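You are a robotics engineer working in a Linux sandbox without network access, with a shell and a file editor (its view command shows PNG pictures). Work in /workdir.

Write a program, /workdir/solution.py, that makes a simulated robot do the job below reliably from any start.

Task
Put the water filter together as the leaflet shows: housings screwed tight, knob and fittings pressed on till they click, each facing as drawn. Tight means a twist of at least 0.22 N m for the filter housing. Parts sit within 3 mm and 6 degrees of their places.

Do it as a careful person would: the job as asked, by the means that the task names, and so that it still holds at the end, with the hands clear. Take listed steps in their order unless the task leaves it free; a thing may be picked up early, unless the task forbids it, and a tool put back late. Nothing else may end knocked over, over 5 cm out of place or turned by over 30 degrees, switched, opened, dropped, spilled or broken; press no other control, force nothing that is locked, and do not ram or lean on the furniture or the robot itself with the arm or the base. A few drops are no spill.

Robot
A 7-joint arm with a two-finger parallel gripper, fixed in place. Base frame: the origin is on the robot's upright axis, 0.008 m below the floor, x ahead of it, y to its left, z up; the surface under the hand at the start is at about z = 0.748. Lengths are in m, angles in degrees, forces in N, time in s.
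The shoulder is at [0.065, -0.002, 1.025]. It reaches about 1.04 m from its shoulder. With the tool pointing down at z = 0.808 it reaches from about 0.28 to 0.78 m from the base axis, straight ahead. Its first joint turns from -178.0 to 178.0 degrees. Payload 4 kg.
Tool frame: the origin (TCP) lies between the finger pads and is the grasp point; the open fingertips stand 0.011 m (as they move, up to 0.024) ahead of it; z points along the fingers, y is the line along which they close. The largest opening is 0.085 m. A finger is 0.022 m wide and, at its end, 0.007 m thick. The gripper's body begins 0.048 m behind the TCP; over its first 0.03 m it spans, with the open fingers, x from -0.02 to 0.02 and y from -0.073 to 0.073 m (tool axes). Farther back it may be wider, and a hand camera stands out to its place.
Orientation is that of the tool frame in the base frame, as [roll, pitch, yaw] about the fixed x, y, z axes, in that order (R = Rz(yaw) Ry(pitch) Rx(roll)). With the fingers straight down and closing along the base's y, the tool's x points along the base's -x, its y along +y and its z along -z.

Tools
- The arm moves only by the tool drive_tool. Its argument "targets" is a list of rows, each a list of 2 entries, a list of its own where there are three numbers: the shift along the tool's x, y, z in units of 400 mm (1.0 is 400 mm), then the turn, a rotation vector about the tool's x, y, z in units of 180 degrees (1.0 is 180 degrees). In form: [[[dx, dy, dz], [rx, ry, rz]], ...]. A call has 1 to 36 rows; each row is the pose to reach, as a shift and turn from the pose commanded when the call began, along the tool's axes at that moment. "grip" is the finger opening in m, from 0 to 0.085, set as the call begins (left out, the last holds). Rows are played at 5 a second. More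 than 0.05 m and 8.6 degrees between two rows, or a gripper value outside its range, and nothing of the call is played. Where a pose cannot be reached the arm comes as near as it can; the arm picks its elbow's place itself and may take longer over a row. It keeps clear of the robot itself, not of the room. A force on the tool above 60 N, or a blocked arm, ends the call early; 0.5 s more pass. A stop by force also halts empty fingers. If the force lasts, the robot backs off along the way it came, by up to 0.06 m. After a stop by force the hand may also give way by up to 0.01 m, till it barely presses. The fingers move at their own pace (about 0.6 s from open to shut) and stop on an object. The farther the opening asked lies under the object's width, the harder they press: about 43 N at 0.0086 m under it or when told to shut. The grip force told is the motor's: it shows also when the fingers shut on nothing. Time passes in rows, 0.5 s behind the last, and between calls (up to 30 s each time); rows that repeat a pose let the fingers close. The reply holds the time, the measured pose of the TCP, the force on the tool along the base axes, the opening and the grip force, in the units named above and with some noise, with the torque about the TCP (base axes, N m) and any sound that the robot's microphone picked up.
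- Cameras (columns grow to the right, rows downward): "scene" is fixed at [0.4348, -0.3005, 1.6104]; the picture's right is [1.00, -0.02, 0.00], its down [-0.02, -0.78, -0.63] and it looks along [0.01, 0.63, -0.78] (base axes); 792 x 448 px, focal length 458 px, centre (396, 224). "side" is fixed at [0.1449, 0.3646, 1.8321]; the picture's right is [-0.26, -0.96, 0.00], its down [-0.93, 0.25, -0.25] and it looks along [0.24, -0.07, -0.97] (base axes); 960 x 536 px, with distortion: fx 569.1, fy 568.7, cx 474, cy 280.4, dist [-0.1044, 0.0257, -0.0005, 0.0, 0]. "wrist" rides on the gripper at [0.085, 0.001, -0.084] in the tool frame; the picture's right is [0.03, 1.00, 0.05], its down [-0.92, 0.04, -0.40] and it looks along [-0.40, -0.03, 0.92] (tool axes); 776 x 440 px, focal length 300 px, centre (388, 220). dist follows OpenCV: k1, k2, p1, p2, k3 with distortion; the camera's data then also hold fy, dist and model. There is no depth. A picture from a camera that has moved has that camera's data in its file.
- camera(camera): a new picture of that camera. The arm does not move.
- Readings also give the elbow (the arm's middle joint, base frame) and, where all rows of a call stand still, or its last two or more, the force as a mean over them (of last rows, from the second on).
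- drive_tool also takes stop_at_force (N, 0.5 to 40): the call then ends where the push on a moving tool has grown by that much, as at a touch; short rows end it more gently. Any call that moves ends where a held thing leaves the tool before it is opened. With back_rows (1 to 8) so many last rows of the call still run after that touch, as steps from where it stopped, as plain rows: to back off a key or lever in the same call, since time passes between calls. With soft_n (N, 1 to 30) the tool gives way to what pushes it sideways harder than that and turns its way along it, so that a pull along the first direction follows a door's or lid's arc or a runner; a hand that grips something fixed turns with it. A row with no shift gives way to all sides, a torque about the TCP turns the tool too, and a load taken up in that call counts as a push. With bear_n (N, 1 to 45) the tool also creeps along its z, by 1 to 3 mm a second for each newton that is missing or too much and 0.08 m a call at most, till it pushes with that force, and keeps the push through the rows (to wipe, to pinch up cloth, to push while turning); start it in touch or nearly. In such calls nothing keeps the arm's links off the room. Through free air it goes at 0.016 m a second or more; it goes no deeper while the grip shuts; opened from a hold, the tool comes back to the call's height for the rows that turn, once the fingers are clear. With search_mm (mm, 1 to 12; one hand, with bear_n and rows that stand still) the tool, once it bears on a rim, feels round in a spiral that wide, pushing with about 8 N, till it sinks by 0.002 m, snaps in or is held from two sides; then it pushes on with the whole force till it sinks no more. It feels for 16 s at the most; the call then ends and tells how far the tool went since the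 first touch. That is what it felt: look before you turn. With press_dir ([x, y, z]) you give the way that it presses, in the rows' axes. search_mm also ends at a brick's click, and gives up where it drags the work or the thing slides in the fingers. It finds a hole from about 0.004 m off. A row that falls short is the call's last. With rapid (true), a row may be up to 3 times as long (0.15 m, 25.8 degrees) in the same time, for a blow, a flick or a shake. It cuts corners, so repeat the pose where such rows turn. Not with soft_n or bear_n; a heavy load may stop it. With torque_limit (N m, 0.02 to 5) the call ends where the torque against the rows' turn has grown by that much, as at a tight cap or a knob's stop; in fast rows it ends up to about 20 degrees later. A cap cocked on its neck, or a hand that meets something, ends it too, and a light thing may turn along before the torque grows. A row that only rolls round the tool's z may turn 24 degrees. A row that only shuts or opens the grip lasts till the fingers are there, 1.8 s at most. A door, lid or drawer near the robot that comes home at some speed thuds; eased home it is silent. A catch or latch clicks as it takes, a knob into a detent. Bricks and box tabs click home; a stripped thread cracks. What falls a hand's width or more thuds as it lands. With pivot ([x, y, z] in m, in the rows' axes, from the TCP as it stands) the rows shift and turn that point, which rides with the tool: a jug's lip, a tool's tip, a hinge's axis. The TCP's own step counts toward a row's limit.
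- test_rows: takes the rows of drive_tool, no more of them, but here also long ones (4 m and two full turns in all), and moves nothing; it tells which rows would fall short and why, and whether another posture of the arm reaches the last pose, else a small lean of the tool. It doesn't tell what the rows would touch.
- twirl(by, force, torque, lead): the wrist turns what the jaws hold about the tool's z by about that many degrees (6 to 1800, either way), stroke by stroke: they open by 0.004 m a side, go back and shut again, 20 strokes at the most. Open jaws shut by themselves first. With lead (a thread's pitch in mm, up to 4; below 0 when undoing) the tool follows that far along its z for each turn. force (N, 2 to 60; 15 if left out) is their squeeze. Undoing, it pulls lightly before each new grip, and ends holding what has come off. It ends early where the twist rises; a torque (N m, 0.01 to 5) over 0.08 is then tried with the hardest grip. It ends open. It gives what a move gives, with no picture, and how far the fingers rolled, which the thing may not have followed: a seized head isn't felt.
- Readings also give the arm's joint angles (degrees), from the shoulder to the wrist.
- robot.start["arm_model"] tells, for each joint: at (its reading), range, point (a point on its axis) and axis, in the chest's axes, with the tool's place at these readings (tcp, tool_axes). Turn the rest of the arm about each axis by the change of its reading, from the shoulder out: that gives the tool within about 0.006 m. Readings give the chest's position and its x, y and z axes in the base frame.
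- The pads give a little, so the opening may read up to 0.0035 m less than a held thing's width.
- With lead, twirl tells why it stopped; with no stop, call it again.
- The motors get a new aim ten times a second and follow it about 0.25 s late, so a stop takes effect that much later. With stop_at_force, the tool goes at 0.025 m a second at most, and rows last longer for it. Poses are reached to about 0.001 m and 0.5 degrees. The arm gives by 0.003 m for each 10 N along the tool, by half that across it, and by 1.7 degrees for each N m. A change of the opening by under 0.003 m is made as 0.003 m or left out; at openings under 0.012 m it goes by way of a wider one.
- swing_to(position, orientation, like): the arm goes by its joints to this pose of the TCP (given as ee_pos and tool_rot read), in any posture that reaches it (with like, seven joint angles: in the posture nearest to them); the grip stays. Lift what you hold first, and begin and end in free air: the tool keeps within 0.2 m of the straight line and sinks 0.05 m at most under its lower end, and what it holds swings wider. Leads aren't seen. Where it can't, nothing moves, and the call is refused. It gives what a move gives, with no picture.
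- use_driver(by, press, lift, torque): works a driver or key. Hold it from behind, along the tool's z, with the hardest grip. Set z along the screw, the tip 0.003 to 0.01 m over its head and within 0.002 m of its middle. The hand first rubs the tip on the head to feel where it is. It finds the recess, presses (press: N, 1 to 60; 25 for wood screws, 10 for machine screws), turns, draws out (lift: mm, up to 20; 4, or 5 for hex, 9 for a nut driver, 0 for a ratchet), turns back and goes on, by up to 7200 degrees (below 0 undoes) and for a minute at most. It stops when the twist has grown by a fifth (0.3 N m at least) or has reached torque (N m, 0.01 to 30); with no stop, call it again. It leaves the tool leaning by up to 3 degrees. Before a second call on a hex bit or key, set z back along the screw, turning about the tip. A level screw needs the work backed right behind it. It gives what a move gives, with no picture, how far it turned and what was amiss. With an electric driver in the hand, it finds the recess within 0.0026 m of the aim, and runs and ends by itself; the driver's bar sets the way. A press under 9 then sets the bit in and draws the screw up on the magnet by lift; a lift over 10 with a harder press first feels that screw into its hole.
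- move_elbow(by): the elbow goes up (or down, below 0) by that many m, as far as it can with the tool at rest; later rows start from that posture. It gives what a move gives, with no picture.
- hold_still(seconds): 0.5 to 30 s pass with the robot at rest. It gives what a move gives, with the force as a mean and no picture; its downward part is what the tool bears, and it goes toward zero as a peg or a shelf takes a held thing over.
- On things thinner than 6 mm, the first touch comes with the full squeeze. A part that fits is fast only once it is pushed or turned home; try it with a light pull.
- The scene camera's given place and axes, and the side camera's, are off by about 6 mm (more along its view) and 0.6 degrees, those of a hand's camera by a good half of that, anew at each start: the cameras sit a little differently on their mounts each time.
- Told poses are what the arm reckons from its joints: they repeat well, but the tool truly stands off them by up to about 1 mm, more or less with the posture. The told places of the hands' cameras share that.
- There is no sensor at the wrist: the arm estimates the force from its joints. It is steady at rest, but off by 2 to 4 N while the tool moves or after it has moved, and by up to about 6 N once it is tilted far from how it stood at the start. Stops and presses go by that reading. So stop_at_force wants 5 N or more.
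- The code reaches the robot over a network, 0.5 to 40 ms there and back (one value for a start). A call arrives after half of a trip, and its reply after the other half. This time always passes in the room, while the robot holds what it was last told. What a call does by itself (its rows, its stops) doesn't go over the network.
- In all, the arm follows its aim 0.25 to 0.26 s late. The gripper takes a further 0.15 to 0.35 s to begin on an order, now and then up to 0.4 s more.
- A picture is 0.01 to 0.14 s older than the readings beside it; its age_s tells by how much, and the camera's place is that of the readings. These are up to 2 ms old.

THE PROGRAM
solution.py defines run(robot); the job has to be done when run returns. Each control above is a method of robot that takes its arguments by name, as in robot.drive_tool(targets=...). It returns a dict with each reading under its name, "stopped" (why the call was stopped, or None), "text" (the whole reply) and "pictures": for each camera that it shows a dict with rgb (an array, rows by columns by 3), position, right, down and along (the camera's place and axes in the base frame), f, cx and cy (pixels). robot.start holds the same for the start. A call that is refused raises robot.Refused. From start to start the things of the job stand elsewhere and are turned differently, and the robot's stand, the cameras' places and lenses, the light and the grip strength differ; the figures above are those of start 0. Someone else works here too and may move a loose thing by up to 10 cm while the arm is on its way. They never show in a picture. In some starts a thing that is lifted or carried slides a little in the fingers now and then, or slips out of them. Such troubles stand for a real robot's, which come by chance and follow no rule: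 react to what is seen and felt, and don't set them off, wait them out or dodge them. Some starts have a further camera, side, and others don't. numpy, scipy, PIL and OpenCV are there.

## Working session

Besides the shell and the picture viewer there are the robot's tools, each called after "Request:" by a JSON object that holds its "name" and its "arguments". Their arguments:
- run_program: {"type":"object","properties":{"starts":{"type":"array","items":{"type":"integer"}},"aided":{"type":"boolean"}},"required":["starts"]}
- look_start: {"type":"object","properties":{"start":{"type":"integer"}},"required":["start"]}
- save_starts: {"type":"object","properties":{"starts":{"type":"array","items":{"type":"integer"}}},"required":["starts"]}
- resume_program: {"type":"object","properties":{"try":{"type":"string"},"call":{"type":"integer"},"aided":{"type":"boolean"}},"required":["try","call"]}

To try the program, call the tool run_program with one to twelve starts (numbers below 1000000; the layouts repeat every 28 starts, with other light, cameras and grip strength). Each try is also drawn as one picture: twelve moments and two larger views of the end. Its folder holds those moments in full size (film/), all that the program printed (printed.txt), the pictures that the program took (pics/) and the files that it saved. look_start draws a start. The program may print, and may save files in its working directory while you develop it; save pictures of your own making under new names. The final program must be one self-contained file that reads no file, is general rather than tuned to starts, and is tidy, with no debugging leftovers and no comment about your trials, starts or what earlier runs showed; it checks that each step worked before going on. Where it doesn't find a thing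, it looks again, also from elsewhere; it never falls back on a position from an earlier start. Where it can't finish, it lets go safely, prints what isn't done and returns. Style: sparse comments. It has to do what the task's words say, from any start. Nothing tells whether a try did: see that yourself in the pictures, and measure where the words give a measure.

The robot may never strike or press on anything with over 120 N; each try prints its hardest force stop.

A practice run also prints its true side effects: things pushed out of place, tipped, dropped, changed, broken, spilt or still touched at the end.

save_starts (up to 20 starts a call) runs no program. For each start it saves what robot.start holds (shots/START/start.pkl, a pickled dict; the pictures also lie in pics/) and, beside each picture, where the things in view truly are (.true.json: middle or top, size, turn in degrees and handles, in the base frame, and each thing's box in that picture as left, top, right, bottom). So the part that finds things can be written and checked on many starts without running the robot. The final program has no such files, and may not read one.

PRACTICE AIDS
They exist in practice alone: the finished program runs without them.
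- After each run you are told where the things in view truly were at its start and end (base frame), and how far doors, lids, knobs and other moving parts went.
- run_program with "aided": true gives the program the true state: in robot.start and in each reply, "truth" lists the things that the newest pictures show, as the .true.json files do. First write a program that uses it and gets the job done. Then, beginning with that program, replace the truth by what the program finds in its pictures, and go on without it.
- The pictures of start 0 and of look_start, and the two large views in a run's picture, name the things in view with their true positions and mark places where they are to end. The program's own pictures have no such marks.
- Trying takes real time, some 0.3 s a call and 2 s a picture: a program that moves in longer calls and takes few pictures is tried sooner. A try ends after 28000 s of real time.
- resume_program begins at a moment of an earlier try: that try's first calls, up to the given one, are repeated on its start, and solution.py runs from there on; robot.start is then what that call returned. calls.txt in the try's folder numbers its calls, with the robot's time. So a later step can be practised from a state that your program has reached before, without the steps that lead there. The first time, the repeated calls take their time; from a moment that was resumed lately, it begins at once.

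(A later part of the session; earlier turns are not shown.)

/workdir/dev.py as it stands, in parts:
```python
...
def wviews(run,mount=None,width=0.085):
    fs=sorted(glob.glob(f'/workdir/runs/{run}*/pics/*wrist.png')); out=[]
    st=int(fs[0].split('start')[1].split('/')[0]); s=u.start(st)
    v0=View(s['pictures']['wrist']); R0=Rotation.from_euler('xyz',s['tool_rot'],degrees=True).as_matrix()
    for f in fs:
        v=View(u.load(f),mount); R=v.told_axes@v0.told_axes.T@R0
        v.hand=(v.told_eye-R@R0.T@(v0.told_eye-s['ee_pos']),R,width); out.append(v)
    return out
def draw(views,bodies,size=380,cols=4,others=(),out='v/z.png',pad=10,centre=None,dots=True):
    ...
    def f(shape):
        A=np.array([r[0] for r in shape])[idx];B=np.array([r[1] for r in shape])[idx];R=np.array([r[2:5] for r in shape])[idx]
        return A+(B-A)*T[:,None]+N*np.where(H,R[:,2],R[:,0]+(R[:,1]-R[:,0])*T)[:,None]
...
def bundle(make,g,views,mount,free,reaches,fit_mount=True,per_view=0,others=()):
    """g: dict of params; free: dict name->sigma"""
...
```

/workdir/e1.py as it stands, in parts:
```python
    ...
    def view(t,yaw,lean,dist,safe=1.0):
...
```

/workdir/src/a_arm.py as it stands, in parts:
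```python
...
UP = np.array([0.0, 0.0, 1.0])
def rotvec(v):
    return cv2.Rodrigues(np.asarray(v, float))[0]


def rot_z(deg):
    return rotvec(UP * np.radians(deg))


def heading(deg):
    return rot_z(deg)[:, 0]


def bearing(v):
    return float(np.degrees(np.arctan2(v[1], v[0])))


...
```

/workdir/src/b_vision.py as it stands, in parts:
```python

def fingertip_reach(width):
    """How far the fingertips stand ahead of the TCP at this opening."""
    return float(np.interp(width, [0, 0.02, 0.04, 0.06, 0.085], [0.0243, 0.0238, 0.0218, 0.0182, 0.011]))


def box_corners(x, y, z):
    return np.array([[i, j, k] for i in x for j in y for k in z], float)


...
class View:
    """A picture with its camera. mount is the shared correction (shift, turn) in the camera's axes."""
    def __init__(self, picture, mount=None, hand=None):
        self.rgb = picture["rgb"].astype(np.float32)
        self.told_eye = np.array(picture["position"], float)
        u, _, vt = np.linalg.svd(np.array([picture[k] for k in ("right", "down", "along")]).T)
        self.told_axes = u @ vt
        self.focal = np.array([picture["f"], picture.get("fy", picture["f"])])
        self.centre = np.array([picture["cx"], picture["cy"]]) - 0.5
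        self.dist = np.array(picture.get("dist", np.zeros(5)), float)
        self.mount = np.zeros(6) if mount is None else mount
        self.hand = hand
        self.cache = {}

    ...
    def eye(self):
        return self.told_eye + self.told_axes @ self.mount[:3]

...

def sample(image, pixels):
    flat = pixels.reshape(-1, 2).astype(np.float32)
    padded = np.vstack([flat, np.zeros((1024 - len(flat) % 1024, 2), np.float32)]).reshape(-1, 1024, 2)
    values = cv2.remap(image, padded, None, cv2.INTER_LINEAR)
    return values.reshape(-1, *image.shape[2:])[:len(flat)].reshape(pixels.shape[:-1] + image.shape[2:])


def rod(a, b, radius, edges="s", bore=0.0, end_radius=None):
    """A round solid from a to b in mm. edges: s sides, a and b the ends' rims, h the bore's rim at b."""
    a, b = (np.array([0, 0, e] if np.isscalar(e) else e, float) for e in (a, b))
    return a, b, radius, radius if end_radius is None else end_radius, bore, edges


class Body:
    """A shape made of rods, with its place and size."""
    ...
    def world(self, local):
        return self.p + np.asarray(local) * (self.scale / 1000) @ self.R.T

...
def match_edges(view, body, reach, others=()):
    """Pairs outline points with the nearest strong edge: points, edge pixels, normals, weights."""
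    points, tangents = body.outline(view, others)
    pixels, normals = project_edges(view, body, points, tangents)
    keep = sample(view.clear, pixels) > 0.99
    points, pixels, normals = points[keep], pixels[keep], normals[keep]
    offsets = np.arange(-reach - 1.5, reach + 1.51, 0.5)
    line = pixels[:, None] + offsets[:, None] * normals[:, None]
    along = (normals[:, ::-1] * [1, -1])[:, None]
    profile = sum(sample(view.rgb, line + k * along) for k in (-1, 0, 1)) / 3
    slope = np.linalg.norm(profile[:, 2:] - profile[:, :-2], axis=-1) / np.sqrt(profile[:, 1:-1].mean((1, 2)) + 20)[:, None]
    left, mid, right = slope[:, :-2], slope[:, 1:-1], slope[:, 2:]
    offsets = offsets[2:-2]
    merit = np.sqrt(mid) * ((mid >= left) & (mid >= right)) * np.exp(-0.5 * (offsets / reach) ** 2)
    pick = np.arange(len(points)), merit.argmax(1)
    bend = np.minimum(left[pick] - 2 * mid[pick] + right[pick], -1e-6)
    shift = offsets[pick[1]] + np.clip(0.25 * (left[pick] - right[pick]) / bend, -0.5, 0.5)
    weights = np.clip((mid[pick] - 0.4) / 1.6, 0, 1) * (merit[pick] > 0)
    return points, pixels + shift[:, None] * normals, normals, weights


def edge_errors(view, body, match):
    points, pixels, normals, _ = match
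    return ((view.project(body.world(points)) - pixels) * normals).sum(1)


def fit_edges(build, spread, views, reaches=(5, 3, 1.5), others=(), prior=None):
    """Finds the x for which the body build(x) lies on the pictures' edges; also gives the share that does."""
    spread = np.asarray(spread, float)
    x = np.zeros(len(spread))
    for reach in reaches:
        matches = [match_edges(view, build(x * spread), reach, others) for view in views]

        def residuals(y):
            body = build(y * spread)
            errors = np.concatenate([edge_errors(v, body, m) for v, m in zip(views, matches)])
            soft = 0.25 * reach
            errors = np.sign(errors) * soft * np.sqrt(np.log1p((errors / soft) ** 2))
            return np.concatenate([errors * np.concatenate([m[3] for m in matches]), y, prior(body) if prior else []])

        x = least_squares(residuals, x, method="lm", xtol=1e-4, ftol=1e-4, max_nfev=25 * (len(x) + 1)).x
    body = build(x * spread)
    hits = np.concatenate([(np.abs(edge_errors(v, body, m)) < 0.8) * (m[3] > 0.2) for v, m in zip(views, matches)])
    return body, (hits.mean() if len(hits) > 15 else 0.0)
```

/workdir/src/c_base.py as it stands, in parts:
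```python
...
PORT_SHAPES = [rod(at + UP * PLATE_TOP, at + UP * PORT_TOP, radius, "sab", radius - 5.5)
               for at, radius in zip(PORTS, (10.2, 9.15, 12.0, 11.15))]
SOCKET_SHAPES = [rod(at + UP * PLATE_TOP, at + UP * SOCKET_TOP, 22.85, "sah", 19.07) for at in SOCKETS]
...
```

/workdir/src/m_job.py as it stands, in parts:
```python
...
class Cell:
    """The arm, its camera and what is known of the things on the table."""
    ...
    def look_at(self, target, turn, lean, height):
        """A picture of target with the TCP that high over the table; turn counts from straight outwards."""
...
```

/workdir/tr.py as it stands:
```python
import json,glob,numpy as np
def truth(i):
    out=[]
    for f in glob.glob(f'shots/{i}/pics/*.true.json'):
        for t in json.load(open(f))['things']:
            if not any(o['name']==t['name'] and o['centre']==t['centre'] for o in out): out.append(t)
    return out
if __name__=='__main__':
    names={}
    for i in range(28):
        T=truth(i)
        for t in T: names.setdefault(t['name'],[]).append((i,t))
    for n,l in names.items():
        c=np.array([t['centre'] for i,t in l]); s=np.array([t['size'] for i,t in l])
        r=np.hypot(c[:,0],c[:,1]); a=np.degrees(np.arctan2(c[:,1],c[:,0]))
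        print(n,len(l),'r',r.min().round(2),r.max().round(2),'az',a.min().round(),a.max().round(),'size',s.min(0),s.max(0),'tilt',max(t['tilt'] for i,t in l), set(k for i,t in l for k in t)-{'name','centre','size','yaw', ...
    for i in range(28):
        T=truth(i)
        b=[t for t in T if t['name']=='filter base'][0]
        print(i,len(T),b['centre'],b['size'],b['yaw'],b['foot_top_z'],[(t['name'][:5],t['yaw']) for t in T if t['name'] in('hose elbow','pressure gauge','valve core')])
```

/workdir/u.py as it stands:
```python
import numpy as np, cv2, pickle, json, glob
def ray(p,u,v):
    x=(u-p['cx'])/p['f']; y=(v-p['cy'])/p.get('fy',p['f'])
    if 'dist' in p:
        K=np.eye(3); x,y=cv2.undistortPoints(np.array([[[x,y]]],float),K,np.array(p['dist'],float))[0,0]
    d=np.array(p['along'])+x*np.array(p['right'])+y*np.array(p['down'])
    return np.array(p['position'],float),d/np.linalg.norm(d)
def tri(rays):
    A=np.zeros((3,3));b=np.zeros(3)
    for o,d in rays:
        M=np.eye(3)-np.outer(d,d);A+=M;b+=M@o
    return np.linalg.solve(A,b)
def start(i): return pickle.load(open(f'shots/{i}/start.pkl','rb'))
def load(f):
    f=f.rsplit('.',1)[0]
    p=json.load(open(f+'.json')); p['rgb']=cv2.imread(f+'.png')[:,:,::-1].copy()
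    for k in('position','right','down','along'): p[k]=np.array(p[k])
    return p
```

```bash
cd /workdir; cat >> dev.py <<'E'
def rviews(run):
    d=sorted(glob.glob(f'/workdir/runs/{run}'))[0]; H=[]
    with open(d+'/hands.pkl','rb') as f:
        while 1:
            try: H.append(pickle.load(f))
            except EOFError: break
    fs=sorted(glob.glob(d+'/pics/*wrist.png'),key=lambda f:int(f.split('/')[-1].split('_')[0]))[-len(H):]; mount=H[-1][1].copy()
    class Lazy(list):
        def __getitem__(s,k):
            if isinstance(k,slice): return [s[i] for i in range(*k.indices(len(H)+1)) if i]
            v=View(u.load(fs[k-1]),mount,H[k-1][0]); v.tag=k; return v
        def __len__(s): return len(H)+1
    return Lazy(),Body(PORT_SHAPES+SOCKET_SHAPES,*H[-1][2]),mount
E
cat > t5.py <<'E'
from dev import *
from tr import truth
for st in (0,1,11,12,8):
    V,B,mount=rviews(f'006_start{st}')
    g=dict(zp=28,zt=44.3,zc=41.6,sy=29,ro=22.85,ri=19.07,x0=110,x1=41,sx=82,dr=0,L=135,W=67,W2=67)
    def make(g):
        sh=[rod((x,-40,g['zp']),(x,-40,g['zt']),r+g['dr'],'sab',r-5.5) for x,r in zip((-g['x0'],-g['x1'],g['x1'],g['x0']),(10.2,9.15,12,11.15))]
        sh+=[rod((k*g['sx'],g['sy'],g['zp']),(k*g['sx'],g['sy'],g['zc']),g['ro'],'sah',g['ri']) for k in(-1,0,1)]
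        sh+=[rod((k*g['L'],-55,27),(k*g['L'],55,27),0) for k in(-1,1)]
        return Body(sh,B.p,B.R,B.scale)
    print(st,B.scale); bundle(make,g,V[1:7],mount,{k:2 for k in g if k[0]!='W'},(5,3,2,1.5),False)
for i in range(28):
    T={t['name'][:8]:t for t in truth(i)}; s=T['filter h']['size'][2]/.117
    print(i,round(s,3),*[(np.array(T[n]['size'])*1000/s).round(1).tolist() for n in('filter b','core tub','pressure')],round(T['filter h']['size'][0]/s*1000,1),[round((T[n]['foot_top_z'][0]-T['filter b']['foot_top_z'][0])*1000) for n in ('filter h','sealing ','hose elb')])
for st in (11,22):
    V,B,mount=rviews(f'006_start{st}')
    class R: start=u.start(st)
    c=Cell(R); c.table=B.p[2]; c.arm.swing=lambda p,R,q:print(p,q.round(1)); c.arm.line=lambda p:0; c.look=lambda:0
    c.look_at(heading(bearing(B.p)+48)*0.66+UP*(c.table+0.03),0,-18,0.3)
E
python3 t5.py | grep -v ^med | cut -d'}' -f1
```

```text
0 0.9948440959587586
{'zp': 27.85, 'zt': 44.29, 'zc': 41.5, 'sy': 28.98, 'ro': 22.73, 'ri': 19.15, 'x0': 110.04, 'x1': 41.06, 'sx': 82.0, 'dr': -0.14, 'L': 134.14
1 1.0193016232749998
{'zp': 28.01, 'zt': 43.96, 'zc': 41.66, 'sy': 28.96, 'ro': 22.73, 'ri': 19.11, 'x0': 110.1, 'x1': 41.02, 'sx': 82.0, 'dr': -0.2, 'L': 134.38
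11 1.0218062007618187
{'zp': 27.81, 'zt': 44.29, 'zc': 41.55, 'sy': 28.92, 'ro': 22.62, 'ri': 19.22, 'x0': 110.04, 'x1': 41.02, 'sx': 81.89, 'dr': -0.09, 'L': 134.25
12 1.0078131655078315
{'zp': 28.06, 'zt': 43.86, 'zc': 41.74, 'sy': 28.98, 'ro': 22.87, 'ri': 19.08, 'x0': 110.09, 'x1': 41.04, 'sx': 82.03, 'dr': -0.24, 'L': 134.3
8 1.062190710198569
{'zp': 27.82, 'zt': 44.36, 'zc': 41.6, 'sy': 29.02, 'ro': 22.79, 'ri': 19.09, 'x0': 109.99, 'x1': 41.02, 'sx': 82.0, 'dr': -0.08, 'L': 134.17
0 1.0 [270.0, 134.0, 45.0] [15.0, 15.0, 114.0] [39.0, 19.0, 66.0] 55.0 [14, 22, 16]
1 1.026 [273.0, 135.5, 44.8] [14.6, 14.6, 115.0] [39.0, 18.5, 66.3] 55.6 [15, 23, 17]
2 1.017 [271.4, 134.7, 45.2] [14.7, 14.7, 114.1] [39.3, 18.7, 65.9] 55.1 [15, 23, 17]
3 0.991 [271.3, 135.2, 45.4] [15.1, 15.1, 114.0] [39.3, 19.2, 66.6] 55.5 [14, 22, 16]
4 1.06 [272.7, 134.9, 45.3] [15.1, 15.1, 114.2] [39.6, 18.9, 67.0] 55.7 [16, 24, 18]
5 1.043 [272.4, 135.2, 45.1] [15.3, 15.3, 114.1] [39.3, 19.2, 66.2] 55.6 [15, 23, 17]
6 1.043 [272.4, 135.2, 45.1] [15.3, 15.3, 114.1] [39.3, 19.2, 66.2] 55.6 [15, 23, 17]
7 0.991 [270.3, 134.1, 44.4] [15.1, 15.1, 114.0] [39.3, 18.2, 66.6] 55.5 [14, 22, 16]
8 1.06 [270.8, 134.9, 45.3] [15.1, 15.1, 114.2] [39.6, 18.9, 66.0] 54.7 [16, 24, 18]
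9 1.068 [270.5, 134.8, 44.9] [15.0, 15.0, 114.2] [39.3, 18.7, 66.5] 55.2 [16, 24, 18]
10 1.026 [272.0, 134.6, 44.8] [14.6, 14.6, 114.1] [39.0, 18.5, 66.3] 55.6 [16, 23, 18]
11 1.034 [271.7, 134.4, 44.5] [14.5, 14.5, 114.1] [39.6, 18.4, 66.7] 55.1 [15, 23, 17]
12 1.017 [271.4, 134.7, 45.2] [14.7, 14.7, 114.1] [39.3, 18.7, 65.9] 55.1 [15, 23, 17]
13 1.068 [271.4, 134.8, 44.9] [15.0, 15.0, 114.2] [39.3, 18.7, 66.5] 55.2 [16, 24, 18]
14 0.991 [271.3, 134.1, 44.4] [15.1, 15.1, 114.0] [39.3, 19.2, 66.6] 55.5 [15, 22, 17]
15 1.034 [270.7, 134.4, 44.5] [14.5, 14.5, 114.1] [38.7, 18.4, 65.8] 55.1 [15, 23, 17]
16 1.034 [271.7, 134.4, 44.5] [14.5, 14.5, 114.1] [39.6, 18.4, 66.7] 55.1 [16, 24, 18]
17 1.034 [272.7, 135.4, 45.4] [15.5, 15.5, 114.1] [39.6, 18.4, 66.7] 55.1 [16, 24, 18]
18 1.051 [272.0, 135.1, 44.7] [15.2, 15.2, 114.1] [39.0, 19.0, 66.6] 55.2 [16, 24, 15]
19 1.0 [270.0, 134.0, 45.0] [15.0, 15.0, 114.0] [39.0, 19.0, 66.0] 55.0 [15, 22, 16]
20 1.06 [272.7, 134.9, 45.3] [15.1, 15.1, 115.1] [39.6, 18.9, 67.0] 55.7 [16, 24, 18]
21 1.009 [271.7, 134.8, 44.6] [14.9, 14.9, 114.0] [39.7, 18.8, 66.4] 55.5 [15, 23, 17]
22 0.991 [271.3, 134.1, 44.4] [15.1, 15.1, 114.0] [39.3, 19.2, 66.6] 55.5 [14, 22, 16]
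23 0.983 [272.7, 135.3, 44.8] [15.3, 15.3, 115.0] [39.7, 18.3, 67.1] 54.9 [15, 22, 17]
24 1.034 [271.7, 135.4, 45.4] [15.5, 15.5, 114.1] [39.6, 18.4, 66.7] 55.1 [16, 24, 18]
25 1.06 [270.8, 134.0, 44.3] [15.1, 15.1, 114.2] [39.6, 18.9, 66.0] 54.7 [16, 24, 18]
26 1.026 [271.0, 134.6, 44.8] [14.6, 14.6, 114.1] [39.0, 18.5, 66.3] 55.6 [16, 23, 18]
27 1.017 [272.3, 135.7, 45.2] [14.7, 14.7, 115.0] [39.3, 18.7, 66.9] 55.1 [16, 23, 18]
[-0.14916107  0.63203655  1.03406363] [108.   37.7   0.   57.6  -0.5  66.7   1.6]
[-0.15635364  0.64253692  1.03131982] [108.4  39.7   0.   54.5  -0.3  67.8   0.9]
```

```bash
cd /workdir; cat > t6.py <<'E'
from dev import *
from tr import truth
for st in (0,1,11,12,8,18,22,5):
  t=[t for t in truth(st) if t['name']=='filter base'][0]
  print(st,'true',t['centre'][:2],t['foot_top_z'][0],round(t['size'][0]/270,4))
  for mode in ([1e-9]*4,[.02,1e-9,1e-9,1e-9],[.02,3,3,.02]):
    V,B,mount=rviews(f'006_start{st}'); vs=V[1:7]; m0=mount.copy(); f0=vs[0].focal.copy(); c0=vs[0].centre.copy()
    def build(x):
        mount[:]=m0+x[5:11]
        for v in vs: v.focal=f0*(1+x[11]); v.centre=c0+x[12:14]; v.dist[0]=x[14]
        return Body(B.shape,B.p+x[:3],rot_z(x[3])@B.R,B.scale+x[4])
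    b,q=fit_edges(build,[0.03, 0.03, 0.03, 10, 0.1] + [0.004] * 3 + [0.007] * 3+mode,vs,(3,2,1.5))
    e=np.concatenate([edge_errors(v,b,match_edges(v,b,1.5)) for v in vs])
    print('   ',b.p.round(4),round(b.scale,4),round(q,3),np.median(abs(e)).round(3),(mount*1000).round(1),(vs[0].focal/f0)[0].round(4),(vs[0].centre-c0).round(1),vs[0].dist[0].round(4))
E
python3 t6.py
```

```text
0 true [0.444, 0.335] 0.749 0.001
    [0.443  0.3342 0.7486] 0.9972 0.911 0.187 [ 2.8  0.4 -3.5  9.  -3.9 -1.6] 1.0 [0. 0.] 0.0
    [0.443  0.3343 0.7485] 1.0001 0.913 0.188 [ 2.8  0.4 -3.5  9.2 -3.9 -1.6] 0.997 [0. 0.] 0.0
    [0.443  0.3343 0.7485] 1.0 0.916 0.184 [ 2.8  0.4 -3.   8.2 -3.7 -1.7] 0.9963 [0.1 0.3] -0.0092
1 true [0.426, 0.369] 0.745 0.001
    [0.4243 0.3685 0.7454] 1.0213 0.861 0.33 [-1.1  0.5 -0.9  1.6 -4.3  2.2] 1.0 [0. 0.] 0.0
    [0.4243 0.3685 0.7454] 1.0228 0.862 0.327 [-1.2  0.5 -0.9  1.7 -4.1  1.9] 0.9983 [0. 0.] 0.0
    [0.4243 0.3685 0.7455] 1.0168 0.862 0.319 [-1.2  0.6 -0.3 -2.6 -5.1  1.7] 1.0035 [-0.4  1.6] -0.009
11 true [0.302, 0.456] 0.733 0.001
    [0.3002 0.4548 0.7341] 1.0214 0.89 0.29 [-2.4  2.2  3.3 -2.6  2.5 -0.1] 1.0 [0. 0.] 0.0
    [0.3001 0.4547 0.7342] 1.0159 0.897 0.295 [-2.4  2.1  2.5 -2.9  2.7 -1.2] 1.0091 [0. 0.] 0.0
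    [0.2998 0.4546 0.7345] 1.0041 0.894 0.275 [-2.9  2.4  3.3 -6.7 -1.7 -2.1] 1.0176 [-2.   1.6] -0.0013
12 true [0.445, 0.347] 0.743 0.001
    [0.4434 0.3454 0.7435] 1.0069 0.883 0.323 [-1.5  1.   5.6  2.   5.4  1.9] 1.0 [0. 0.] 0.0
    [0.4433 0.3454 0.7435] 1.0055 0.883 0.323 [-1.4  1.   5.5  1.8  5.3  1.9] 1.0017 [0. 0.] 0.0
    [0.4433 0.3454 0.7436] 1.0054 0.881 0.319 [-1.5  1.   5.9  1.5  4.4  2.1] 1.0014 [-0.3  0.1] -0.0081
8 true [0.435, 0.354] 0.747 0.0011
    [0.435  0.3527 0.747 ] 1.0632 0.928 0.183 [ 1.6 -1.7 -1.   1.7 -7.  -0.9] 1.0 [0. 0.] 0.0
    [0.435  0.3527 0.7471] 1.0624 0.927 0.182 [ 1.6 -1.7 -1.1  1.5 -7.1 -0.8] 1.0012 [0. 0.] 0.0
    [0.435  0.3527 0.7471] 1.062 0.929 0.186 [ 1.6 -1.7 -0.8  1.  -5.4 -1.3] 1.0013 [0.6 0.2] -0.0054
18 true [0.367, 0.442] 0.741 0.0011
    [0.3665 0.4406 0.7417] 1.0585 0.913 0.219 [ 1.7 -1.4  5.5 -0.9 -0.3 -3.9] 1.0 [0. 0.] 0.0
    [0.3666 0.4406 0.7418] 1.0563 0.912 0.216 [ 1.8 -1.5  5.  -1.4 -0.7 -3.6] 1.0041 [0. 0.] 0.0
    [0.3666 0.4406 0.7418] 1.0578 0.912 0.207 [ 1.8 -1.5  6.   1.2 -0.  -3.6] 0.9999 [ 0.2 -0.9] -0.0064
22 true [0.323, 0.484] 0.731 0.001
    [0.3224 0.483  0.7312] 0.9981 0.89 0.217 [-1.4  2.5 -7.8  2.  -4.8 -1.9] 1.0 [0. 0.] 0.0
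    [0.3224 0.483  0.731 ] 1.0011 0.891 0.218 [-1.5  2.5 -7.6  2.2 -4.6 -1.9] 0.9963 [0. 0.] 0.0
    [0.3225 0.483  0.7311] 1.0024 0.891 0.215 [-1.5  2.5 -7.2  2.3 -3.9 -2.1] 0.9942 [ 0.2 -0.1] -0.0076
5 true [0.307, 0.503] 0.736 0.0011
    [0.3058 0.5026 0.7361] 1.0505 0.904 0.237 [-0.9  1.2 -2.   4.9  7.   1.5] 1.0 [0. 0.] 0.0
    [0.3059 0.5027 0.7357] 1.0603 0.906 0.23 [-1.1  1.3 -2.1  5.5  7.6  0.9] 0.9907 [0. 0.] 0.0
    [0.3059 0.5027 0.7357] 1.0587 0.907 0.227 [-1.1  1.3 -1.7  3.1  6.   1.3] 0.9916 [-0.6  0.7] -0.0071
```

```bash
cd /workdir; cat > t7.py <<'E'
from dev import *
from tr import truth
for st in (8,1,11,12):
    V,B,mount=rviews(f'006_start{st}'); print(st)
    for v in V[1:7]:
        b,q=fit_edges(lambda x:Body(B.shape,B.p+x[:3],rotvec(x[3:])@B.R,B.scale),[.01]*3+[.03]*3,[v],(3,2,1.5))
        m=match_edges(v,b,1.5); e=edge_errors(v,b,m); e0=edge_errors(v,B,m)
        print('   ',((b.world([0,0,40])-B.world([0,0,40]))*1000).round(2),Rotation.from_matrix(b.R@B.R.T).as_rotvec(degrees=True).round(2),len(e),np.median(abs(e0)).round(2),np.median(abs(e)).round(2),v.eye.round(3))
V,B,mount=rviews(f'006_start1'); B.shape=PORT_SHAPES[1:3]+SOCKET_SHAPES[1:2]
draw(V[2:5],[B],size=520,cols=3)
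E
python3 t7.py
```

```text
8
    [-0.17 -0.16  0.04] [-0.04 -0.05 -0.01] 375 0.19 0.1 [0.252 0.365 1.079]
    [0.15 0.23 0.1 ] [ 0.13 -0.1  -0.05] 454 0.25 0.15 [0.183 0.304 0.994]
    [-0.02 -0.08 -0.09] [-0.09  0.05  0.02] 451 0.16 0.13 [0.408 0.426 1.022]
    [ 0.03  0.08 -0.13] [-0.07  0.1  -0.  ] 517 0.19 0.14 [0.545 0.4   1.009]
    [-0.16 -0.03 -0.2 ] [ 0.01  0.01 -0.03] 498 0.23 0.16 [0.558 0.179 0.994]
    [-0.02  0.06  0.11] [-0.14 -0.15 -0.  ] 501 0.17 0.11 [0.392 0.273 1.025]
1
    [-0.18 -0.04  0.15] [ 0.05 -0.39 -0.01] 400 0.26 0.22 [0.302 0.381 1.079]
    [ 0.34  0.13 -0.45] [ 0.12 -0.19 -0.  ] 470 0.37 0.32 [0.225 0.329 0.998]
    [-0.07  0.05 -0.18] [-0.09  0.11  0.01] 479 0.35 0.31 [0.404 0.413 1.022]
    [ 0.08 -0.06 -0.14] [-0.16  0.24 -0.  ] 520 0.36 0.32 [0.492 0.404 1.009]
    [-0.06 -0.16  0.24] [ 0.03  0.02 -0.02] 510 0.32 0.29 [0.514 0.243 0.996]
    [ 0.17  0.08 -0.16] [ 0.03 -0.04 -0.  ] 494 0.32 0.3 [0.388 0.33  1.024]
11
    [-0.41 -0.01  0.62] [0.23 0.08 0.05] 367 0.2 0.12 [0.167 0.399 1.075]
    [ 0.02 -0.66  0.02] [ 0.21 -0.04  0.  ] 416 0.37 0.15 [0.107 0.335 0.993]
    [-0.09  0.   -0.14] [ 0.12 -0.25  0.05] 455 0.23 0.22 [0.247 0.49  1.018]
    [ 0.26 -0.07 -0.13] [-0.26  0.14  0.02] 479 0.33 0.2 [0.348 0.519 1.005]
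    [0.   0.05 0.48] [-0.    0.32  0.05] 466 0.29 0.16 [0.434 0.359 0.992]
    [ 0.06  0.13 -0.29] [-0.03  0.29 -0.04] 450 0.23 0.17 [0.281 0.391 1.02 ]
12
    [-0.06 -0.02 -0.09] [ 0.05 -0.13 -0.03] 354 0.27 0.27 [0.27 0.35 1.07]
    [ 0.02 -0.07 -0.29] [ 0.09 -0.14  0.04] 398 0.39 0.4 [0.204 0.3   0.99 ]
    [ 0.16  0.03 -0.02] [-0.27  0.03  0.03] 429 0.31 0.31 [0.41  0.409 1.012]
    [-0.08  0.15  0.14] [-0.24 -0.03  0.07] 475 0.35 0.34 [0.531 0.391 1.   ]
    [-0.01  0.06  0.03] [ 0.19 -0.1  -0.06] 450 0.28 0.28 [0.55  0.191 0.988]
    [ 0.11 -0.16 -0.25] [0.45 0.05 0.08] 439 0.29 0.27 [0.402 0.278 1.014]
```

View /workdir/v/z.png

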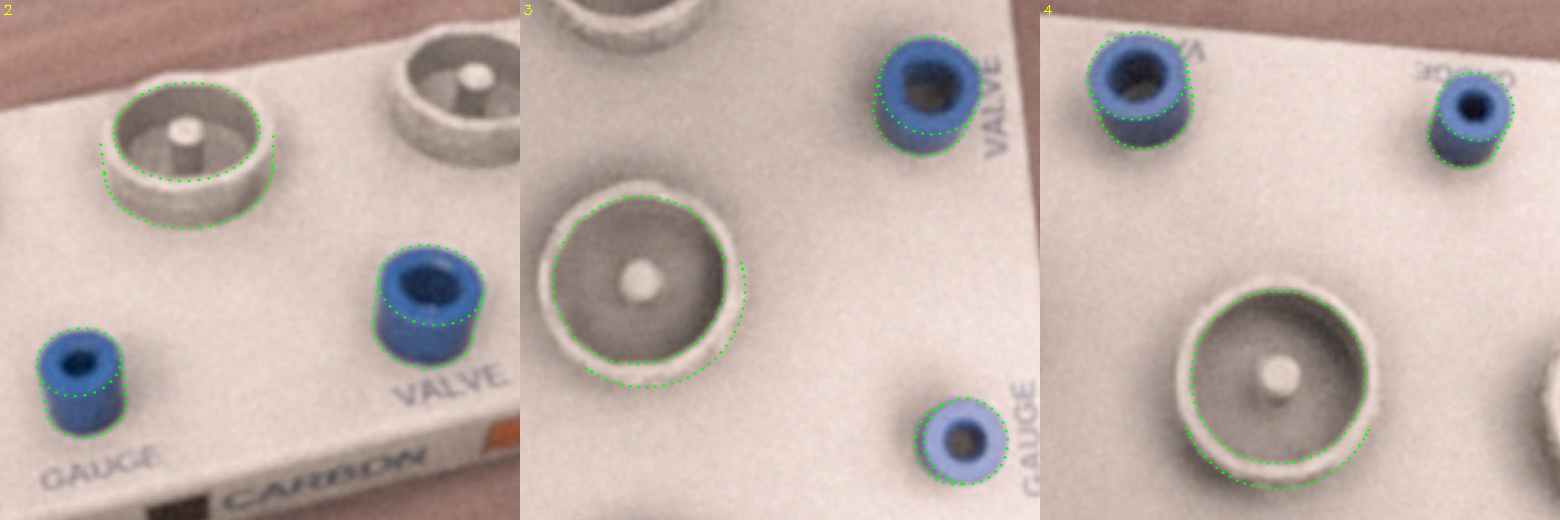

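```bash
cd /workdir; python3 - <<'E'
s=open('src/b_vision.py').read()
s=s.replace('''    profile = sum(sample(view.rgb, line + k * along) for k in (-1, 0, 1)) / 3
    slope = np.linalg.norm(profile[:, 2:] - profile[:, :-2], axis=-1) / np.sqrt(profile[:, 1:-1].mean((1, 2)) + 20)[:, None]
''','''    profile = sum(sample(view.light, line + k * along) for k in (-1, 0, 1)) / 3
    slope = 7 * np.linalg.norm(profile[:, 2:] - profile[:, :-2], axis=-1) / (profile.mean((1, 2))[:, None] + 0.01) ** 0.75
''')
s=s.replace('''        self.told_eye = np.array(picture["position"], float)''','''        self.light = (self.rgb / 255) ** 2.2
        self.told_eye = np.array(picture["position"], float)''')
open('src/b_vision.py','w').write(s)
E
python3 t7.py | awk '{print $(NF-4),$(NF-3)}' | tr '\n' ';'
cat > t8.py <<'E'
from dev import *
import copy
def handview(st):
    V,B,mount=rviews(f'006_start{st}'); vs=V[1:12]; v=copy.copy(vs[0]); v.cache={}
    v.light=np.mean([w.light for w in vs],0); v.rgb=255*v.light**(1/2.2)
    v.told_eye=np.mean([(w.told_eye-w.hand[0])@w.hand[1] for w in vs],0); v.told_axes=np.mean([w.hand[1].T@w.told_axes for w in vs],0); v.hand=None
    return v,mount
if __name__=='__main__':
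  vs=[];bs=[]
  for st in (0,8):
    v,m=handview(st); v.rgb=255*(v.rgb/255)**.6
    for s in(1,-1):
        c=box_corners((-11,11),(42.55*s,49.55*s),(-26.5,11))
        sh=[rod(a,b,0) for i,a in enumerate(c) for b in c[i+1:] if (a!=b).sum()==1]
        vs.append(v);bs.append([Body(sh,[0,0,0],np.eye(3),1)])
  draw(vs,bs,size=390,pad=15)
E
python3 t8.py
```

```text
awk: cmd. line:1: (FILENAME=- FNR=1) fatal: attempt to access field -3
```

View /workdir/v/z.png

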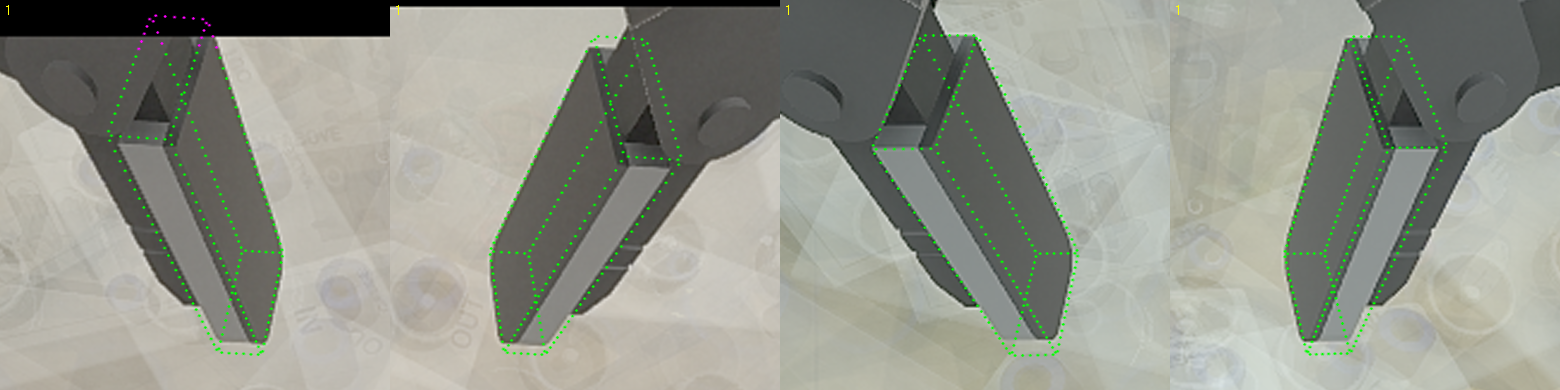

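```bash
cd /workdir; python3 - <<'E'
s=open('src/b_vision.py').read()
a=s.index('def fit_edges')
s=s[:a]+'''def fit_edges(build, spread, views, reaches=(5, 3, 1.5), others=(), emphasis=None):
    """Finds the x for which build(x), a body or one for each view, lies on the pictures' edges.

    Gives that and the share of its outline that has an edge under it."""
    spread = np.asarray(spread, float)
    x = np.zeros(len(spread))

    def bodies(y):
        built = build(y * spread)
        return built if isinstance(built, list) else [built] * len(views)

    def errors(y):
        return np.concatenate([edge_errors(*each) for each in zip(views, bodies(y), matches)])

    def residuals(y):
        error = errors(y) / (0.25 * reach)
        return np.r_[np.sign(error) * np.sqrt(np.log1p(error ** 2)) * weights * 0.6, y]

    for reach in reaches:
        matches = [match_edges(view, body, reach, others) for view, body in zip(views, bodies(x))]
        weights = np.concatenate([m[3] * k for m, k in zip(matches, emphasis or [1] * len(views))])
        x = least_squares(residuals, x, method="lm", xtol=1e-5, ftol=1e-5, max_nfev=25 * (len(x) + 1)).x
    hits = (np.abs(errors(x)) < 0.8) & (weights > 0.2)
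    return build(x * spread), (hits.mean() if len(hits) > 15 else 0.0)
'''
s=s.replace('''def sample(image''','''def in_hand(views):
    """The mean of these pictures, as seen from the tool's frame."""
    axes = np.mean([v.hand[1].T @ v.told_axes for v in views], 0)
    picture = dict(zip(("right", "down", "along"), axes.T), f=views[0].focal[0],
                   cx=views[0].centre[0] + 0.5, cy=views[0].centre[1] + 0.5,
                   position=np.mean([(v.told_eye - v.hand[0]) @ v.hand[1] for v in views], 0),
                   rgb=255 * np.mean([v.light for v in views], 0) ** (1 / 2.2))
    return View(picture, views[0].mount)


def sample(image''')
open('src/b_vision.py','w').write(s)
E
cat > t9.py <<'E'
from dev import *
from tr import truth
import io,contextlib
g=dict(x1=-11,y2=42.55,z3=9.3,y4=49.5,z5=-26.5,y6=43.7)
def fingers(g):
    L=[((g['x1'],42.55,-18),(g['x1'],42.55,7)),((-8,g['y2'],11),(8,g['y2'],11)),((11,44.3,g['z3']),(11,48.3,g['z3'])),((11,g['y4'],3),(11,g['y4'],8)),((11,44.5,g['z5']),(11,48,g['z5'])),((11,g['y6'],-24),(11,g['y6'],6))]
    return Body([rod(np.multiply(a,[1,s,1]),np.multiply(b,[1,s,1]),0) for a,b in L for s in(1,-1)],[0,0,0],np.eye(3),1)
D=[]
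for st in (0,1,11,12,8,18,22,5):
    V,B,mount=rviews(f'006_start{st}'); vs=V[1:7]; D.append([st,vs,in_hand(vs),B,mount])
for it in range(3):
    G=[]
    for d in D:
        st,vs,h,B,mount=d; m0=mount.copy(); F=fingers(g)
        def build(x):
            mount[:]=m0+x[5:11]
            return [Body(B.shape,B.p+x[:3],rot_z(x[3])@B.R,B.scale+x[4])]*6+[F]
        b,q=fit_edges(build,[0.03, 0.03, 0.03, 10, 0.1] + [0.004] * 3 + [0.007] * 3,vs+[h],(5,3,2,1.5),emphasis=[1]*6+[4*(it>0)]); d[3]=b=b[0]
        gg=dict(g)
        with contextlib.redirect_stdout(io.StringIO()): bundle(fingers,gg,[h],mount,{k:10 for k in g},(4,2,1.5),False)
        G.append(list(gg.values())); t=[t for t in truth(st) if t['name']=='filter base'][0]
        e=np.concatenate([edge_errors(v,b,match_edges(v,b,1.5)) for v in vs])
        if it!=1: print(st,np.round(G[-1],2),'scale',round(b.scale*.27/t['size'][0],4),'dz',round(b.p[2]-t['foot_top_z'][0],4),(mount*1000).round(1),round(q,2),np.median(abs(e)).round(2))
    g=dict(zip(g,np.median(G,0))); print({k:round(float(v),2) for k,v in g.items()})
E
python3 t9.py
```

```text
0 [-11.13  42.35   7.88  48.95 -26.2   44.01] scale 0.9984 dz -0.0004 [ 2.9  0.4 -3.7  8.9 -4.  -1.5] 0.84 0.19
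1 [-11.7   41.68   8.64  48.61 -24.95  43.61] scale 0.9896 dz 0.0004 [-1.4  0.2 -2.1  0.2 -3.2  0.7] 0.77 0.31
11 [-10.82  41.49   9.66  47.77 -27.15  44.  ] scale 0.9818 dz 0.0011 [-2.4  2.1  3.2 -3.1  2.5 -0.9] 0.82 0.32
12 [-11.95  41.67   8.57  48.38 -25.23  43.36] scale 0.9899 dz 0.0002 [-1.6  1.   4.6  1.8  6.1 -0.6] 0.8 0.28
8 [-10.11  42.05   7.83  48.56 -26.57  43.53] scale 1.0003 dz 0.0001 [ 1.7 -1.7 -1.1  1.4 -7.3 -0.4] 0.84 0.21
18 [-11.21  42.81   7.01  48.9  -27.17  43.94] scale 0.9993 dz 0.0007 [ 1.8 -1.4  5.5 -0.9 -0.4 -4. ] 0.84 0.24
22 [ -9.95  43.48   6.75  49.8  -27.6   44.76] scale 1.0036 dz 0.0003 [-1.3  2.3 -8.4  1.1 -5.  -1.3] 0.81 0.22
5 [-11.02  42.71   7.41  48.97 -26.82  44.06] scale 0.9988 dz 0.0002 [-0.9  1.2 -2.1  4.6  7.1  1.3] 0.82 0.22
{'x1': -11.07, 'y2': 42.2, 'z3': 7.85, 'y4': 48.76, 'z5': -26.7, 'y6': 43.97}
{'x1': -11.18, 'y2': 42.26, 'z3': 8.03, 'y4': 48.92, 'z5': -25.96, 'y6': 43.97}
0 [-11.19  42.27   8.13  48.9  -25.98  43.97] scale 0.9975 dz -0.0003 [ 2.6  0.4 -3.5  8.7 -3.  -5.1] 0.89 0.19
1 [-11.14  42.26   7.93  48.92 -25.93  43.96] scale 0.9949 dz 0.0002 [-1.6  0.4 -3.5  0.8 -2.6 -1.7] 0.81 0.3
11 [-11.18  42.27   7.99  48.92 -25.94  43.97] scale 0.9926 dz 0.0008 [-1.9  2.6  0.1 -1.7  0.8 -3.4] 0.86 0.32
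12 [-11.15  42.27   8.06  48.91 -25.97  43.96] scale 0.9945 dz 0.0002 [-1.5  1.1  3.2  1.7  5.6 -2.1] 0.85 0.28
8 [-11.22  42.28   8.13  48.93 -25.98  43.96] scale 0.9974 dz 0.0001 [ 0.5 -1.9 -0.2  0.8 -3.4 -4.5] 0.88 0.24
18 [-11.19  42.27   8.13  48.91 -25.99  43.96] scale 0.9963 dz 0.0007 [ 1.8 -2.2  6.5 -3.7 -0.7 -2.9] 0.88 0.26
22 [-11.19  42.27   7.85  48.91 -25.93  43.97] scale 0.9938 dz 0.0003 [-1.2  2.2 -5.3  1.5 -5.5  0. ] 0.85 0.24
5 [-11.19  42.28   8.12  48.9  -25.97  43.96] scale 0.9959 dz 0.0002 [-0.8  0.7 -1.1  3.4  6.6  2.1] 0.86 0.22
{'x1': -11.19, 'y2': 42.27, 'z3': 8.09, 'y4': 48.91, 'z5': -25.97, 'y6': 43.96}
```

```bash
cd /workdir; cat > t10.py <<'E'
from dev import *
for st in (0,8,1,11,12,22):
  V,B,mount=rviews(f'006_start{st}'); vs=V[1:7]; print(st,[v.hand[2] for v in vs])
  for gam in (1,1.6,2.2):
    E=[];K=[]
    for v in vs:
        v.light=(v.rgb/255)**gam*(4 if gam==1 else 1)
        b,q=fit_edges(lambda x:Body(B.shape,B.p+x[:3],rotvec(x[3:])@B.R,B.scale),[.01]*3+[.03]*3,[v],(3,2,1.5))
        m=match_edges(v,b,1.5); e=edge_errors(v,b,m)
        s=np.sign((sample(v.rgb,m[1]+m[2])-sample(v.rgb,m[1]-m[2])).sum(1)); E.append(-e*s); K.append((m[0][:,1]>0)*2+(m[0][:,2]>41.5))
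    E=np.concatenate(E);K=np.concatenate(K)
    print('  ',gam,np.median(abs(E)).round(2),[np.median(E[K==k]).round(2).item() for k in range(4)],end='')
  print()
E
python3 t10.py
```

```text
0 [0.0851, 0.0851, 0.0851, 0.0851, 0.0851, 0.0851]
   1 0.17 [-0.13, 0.07, 0.01, 0.02]   1.6 0.16 [-0.1, 0.09, 0.03, 0.06]   2.2 0.16 [-0.07, 0.12, 0.05, 0.1]
8 [0.0853, 0.0853, 0.0853, 0.0853, 0.0853, 0.0853]
   1 0.13 [-0.08, 0.08, 0.06, 0.02]   1.6 0.14 [-0.06, 0.1, 0.07, 0.05]   2.2 0.15 [-0.04, 0.13, 0.08, 0.08]
1 [0.0852, 0.0852, 0.0852, 0.0852, 0.0852, 0.0852]
   1 0.3 [-0.38, -0.04, 0.14, 0.01]   1.6 0.27 [-0.21, 0.06, 0.23, 0.15]   2.2 0.29 [-0.1, 0.15, 0.32, 0.32]
11 [0.0851, 0.0851, 0.0851, 0.0851, 0.0851, 0.0851]
   1 0.17 [-0.13, 0.05, 0.02, 0.05]   1.6 0.17 [-0.09, 0.08, 0.04, 0.08]   2.2 0.17 [-0.06, 0.1, 0.07, 0.13]
12 [0.0853, 0.0853, 0.0853, 0.0853, 0.0853, 0.0853]
   1 0.32 [-0.41, -0.08, 0.15, -0.04]   1.6 0.28 [-0.25, 0.01, 0.22, 0.08]   2.2 0.26 [-0.11, 0.09, 0.28, 0.21]
22 [0.0853, 0.0853, 0.0853, 0.0853, 0.0853, 0.0853]
   1 0.18 [-0.17, 0.04, 0.08, 0.07]   1.6 0.18 [-0.12, 0.07, 0.1, 0.14]   2.2 0.19 [-0.07, 0.09, 0.13, 0.21]
```

```bash
cd /workdir; python3 - <<'E'
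s=open('src/b_vision.py').read()
s=s.replace('** 2.2','** GAMMA').replace('(1 / 2.2)','(1 / GAMMA)').replace('\n\ndef fingertip_reach','\n\nGAMMA = 1.7\n\n\ndef fingertip_reach',1)
s=s.replace("slope = 7 *","slope = 9 *").replace("+ 0.01) ** 0.75","+ 0.02) ** 0.7")
open('src/b_vision.py','w').write(s)
s=open('t9.py').read()
s=s.replace("*6+[F]","*6+[Body(F.shape,[0,0,0],rot_z(x[11]),1)]").replace("[0.007] * 3,vs+[h]","[0.007] * 3+[.3],vs+[h]").replace("4*(it>0)","2*(it>0)").replace("if it!=1:","if it==2:").replace("round(q,2),","round(q,2),round(bearing(fr[:,0]),2),").replace("d[3]=b=b[0]","fr=b[-1].R; d[3]=b=b[0]")
open('t9.py','w').write(s)
E
python3 t9.py
cat > t3.py <<'E'
from dev import *
V,B,mount=rviews('006_start0'); mount[:]=np.array([2.7,0.4,-3.6,8.8,-3.5,-1.5])/1000
def pose(g): return np.array([g['x'],g['y'],g['z']])/1000,rotvec(np.radians([g.get('tx',0),g.get('ty',0),0]))@rot_z(g.get('yaw',0)),.998
rows=[]
def do(name,shape,g,idx,first,fixed=('z',),extra=[]):
    vs=extra+[V[i] for i in idx]; mk=lambda g:Body(shape(g),*pose(g)); print(name)
    import io,contextlib
    with contextlib.redirect_stdout(io.StringIO()): bundle(mk,g,vs,mount,first,(5,3),False)
    b=bundle(mk,g,vs,mount,{k:(3 if k in('yaw','tx','ty') else 2) for k in g if k not in fixed},(4,3,2,1.5),False)
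    draw(vs[-4:],[b],size=300,cols=4,pad=5); im=cv2.imread('v/z.png'); rows.append(np.pad(im,((0,0),(0,1200-im.shape[1]),(0,0))))
do('housing',lambda g:[rod(0,g['h1'],g['r'],'sabh',g['ri']),rod(g['h1'],g['h2'],g['r2'],'s',g['r2']-.01)],dict(x=506,y=106.5,z=763,r=27.5,ri=23.5,h1=13,r2=26,h2=110),[13,14,15,16],dict(x=2,y=2),())
do('cart',lambda g:[rod(0,g['h1'],g['r'],'sabh',g['ri'])],dict(x=215,y=493.5,z=763,r=17.5,ri=8.5,h1=103),[20,21,22,23],dict(x=2,y=2),())
do('tube',lambda g:[rod(0,g['h1'],g['r'],'sabh',g['ri'])],dict(x=302,y=576.5,z=763,r=7.5,ri=5,h1=113),[20,21,24,26],dict(x=2,y=2),())
def ring(g):
    c=[(g['R']*np.cos(a),g['R']*np.sin(a),0) for a in np.linspace(0,2*np.pi,33)]
    return [rod(a,b,g['r']) for a,b in zip(c,c[1:])]
do('ring',ring,dict(x=400,y=613.5,z=773.3,R=24.7,r=2.3),[22,24,25,26],dict(x=2,y=2),())
W=wviews('004',mount)
g=dict(x=732.4,y=67.9,z=765,yaw=-54.5,tx=2.2,ty=-3,r=9.65,h1=50.4,r2=4,h2=112,h3=103.8,y3=57)
AN=np.linspace(0,np.pi,11)[1:]
for i,a in enumerate(AN): g[f'R{i}']=29.5
def sp(g):
    arc=[(0,0,112)]+[(0,-28.5+g[f'R{i}']*np.cos(a),112+g[f'R{i}']*np.sin(a)) for i,a in enumerate(AN)]+[(0,-g['y3'],g['h3'])]; sp.arc=arc
    return [rod(0,14,5.2,''),rod(14,g['h1'],g['r'],'sab'),rod(g['h1'],g['h1']+4,g['r'],'',end_radius=5),rod(g['h1']+4,112,g['r2'])]+[rod(a,b,g['r2']) for a,b in zip(arc[:-2],arc[1:])]+[rod(arc[-2],arc[-1],g['r2'],'sb')]
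do('spout',sp,g,[17,18,19],dict(x=2,y=2,yaw=3,tx=3,ty=3),extra=[W[9],W[11],W[13],W[14],W[15]])
print(np.round(sp.arc,1)[:,1:].tolist())
cv2.imwrite('v/z.png',np.vstack(rows))
E
python3 t3.py 2>&1| cut -d'}' -f1 | grep -v ^med
```

```text
{'x1': -11.07, 'y2': 42.21, 'z3': 7.68, 'y4': 48.73, 'z5': -26.68, 'y6': 43.96}
{'x1': -11.15, 'y2': 42.34, 'z3': 7.9, 'y4': 48.89, 'z5': -26.0, 'y6': 43.95}
0 [-11.17  42.31   7.99  48.9  -26.1   43.96] scale 0.9978 dz -0.0004 [ 2.8  0.4 -3.6  8.9 -3.8 -2.2] 0.9 0.18 0.19
1 [-11.02  42.33   7.84  48.88 -26.    43.92] scale 0.9948 dz 0.0003 [-1.5  0.3 -3.6  0.7 -2.9 -0.4] 0.84 0.08 0.3
11 [-11.17  42.32   7.91  48.91 -26.    43.95] scale 0.9925 dz 0.0009 [-1.8  2.6  0.1 -1.7  0.4 -1.6] 0.88 0.12 0.3
12 [-11.03  42.34   7.99  48.87 -26.02  43.93] scale 0.9944 dz 0.0003 [-1.5  1.1  3.1  1.8  5.6 -1.9] 0.87 0.02 0.28
8 [-11.25  42.33   8.17  48.92 -25.98  43.95] scale 0.9976 dz 0.0001 [ 0.6 -1.9 -0.2  0.9 -3.8 -2. ] 0.9 0.16 0.22
18 [-11.17  42.33   8.02  48.9  -26.11  43.96] scale 0.9966 dz 0.0006 [ 1.8 -2.1  6.4 -3.2 -0.5 -3.8] 0.9 -0.07 0.25
22 [-11.14  42.32   7.76  48.9  -26.    43.96] scale 0.9935 dz 0.0005 [-1.2  2.2 -5.3  1.3 -5.6 -0.1] 0.87 -0.03 0.22
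5 [-11.15  42.33   8.05  48.87 -26.06  43.95] scale 0.996 dz 0.0002 [-0.8  0.8 -1.2  3.5  6.7  1.7] 0.88 -0.02 0.22
{'x1': -11.16, 'y2': 42.33, 'z3': 7.99, 'y4': 48.9, 'z5': -26.01, 'y6': 43.95}
housing
{'x': 506.68, 'y': 106.78, 'z': 763.5, 'r': 27.14, 'ri': 23.37, 'h1': 14.55, 'r2': 26.55, 'h2': 110.0
cart
{'x': 216.38, 'y': 494.11, 'z': 763.32, 'r': 17.36, 'ri': 7.81, 'h1': 102.29
tube
{'x': 302.49, 'y': 576.86, 'z': 763.21, 'r': 7.33, 'ri': 4.88, 'h1': 112.72
ring
{'x': 400.97, 'y': 613.2, 'z': 775.0, 'R': 25.4, 'r': 1.39
spout
{'x': 732.34, 'y': 68.38, 'yaw': -55.42, 'tx': 2.64, 'ty': -2.95, 'r': 9.58, 'h1': 50.24, 'r2': 3.74, 'h2': 112.0, 'h3': 104.03, 'y3': 56.2, 'R0': 29.06, 'R1': 29.64, 'R2': 29.22, 'R3': 29.39, 'R4': 29.02, 'R5': 30.45, 'R6': 31.24, 'R7': 28.88, 'R8': 29.44, 'R9': 27.75
[[0.0, 112.0], [-0.9, 121.0], [-4.5, 129.4], [-11.3, 135.6], [-19.4, 140.0], [-28.5, 141.0], [-37.9, 141.0], [-46.9, 137.3], [-51.9, 129.0], [-56.5, 121.1], [-56.2, 112.0], [-56.2, 104.0]]
```

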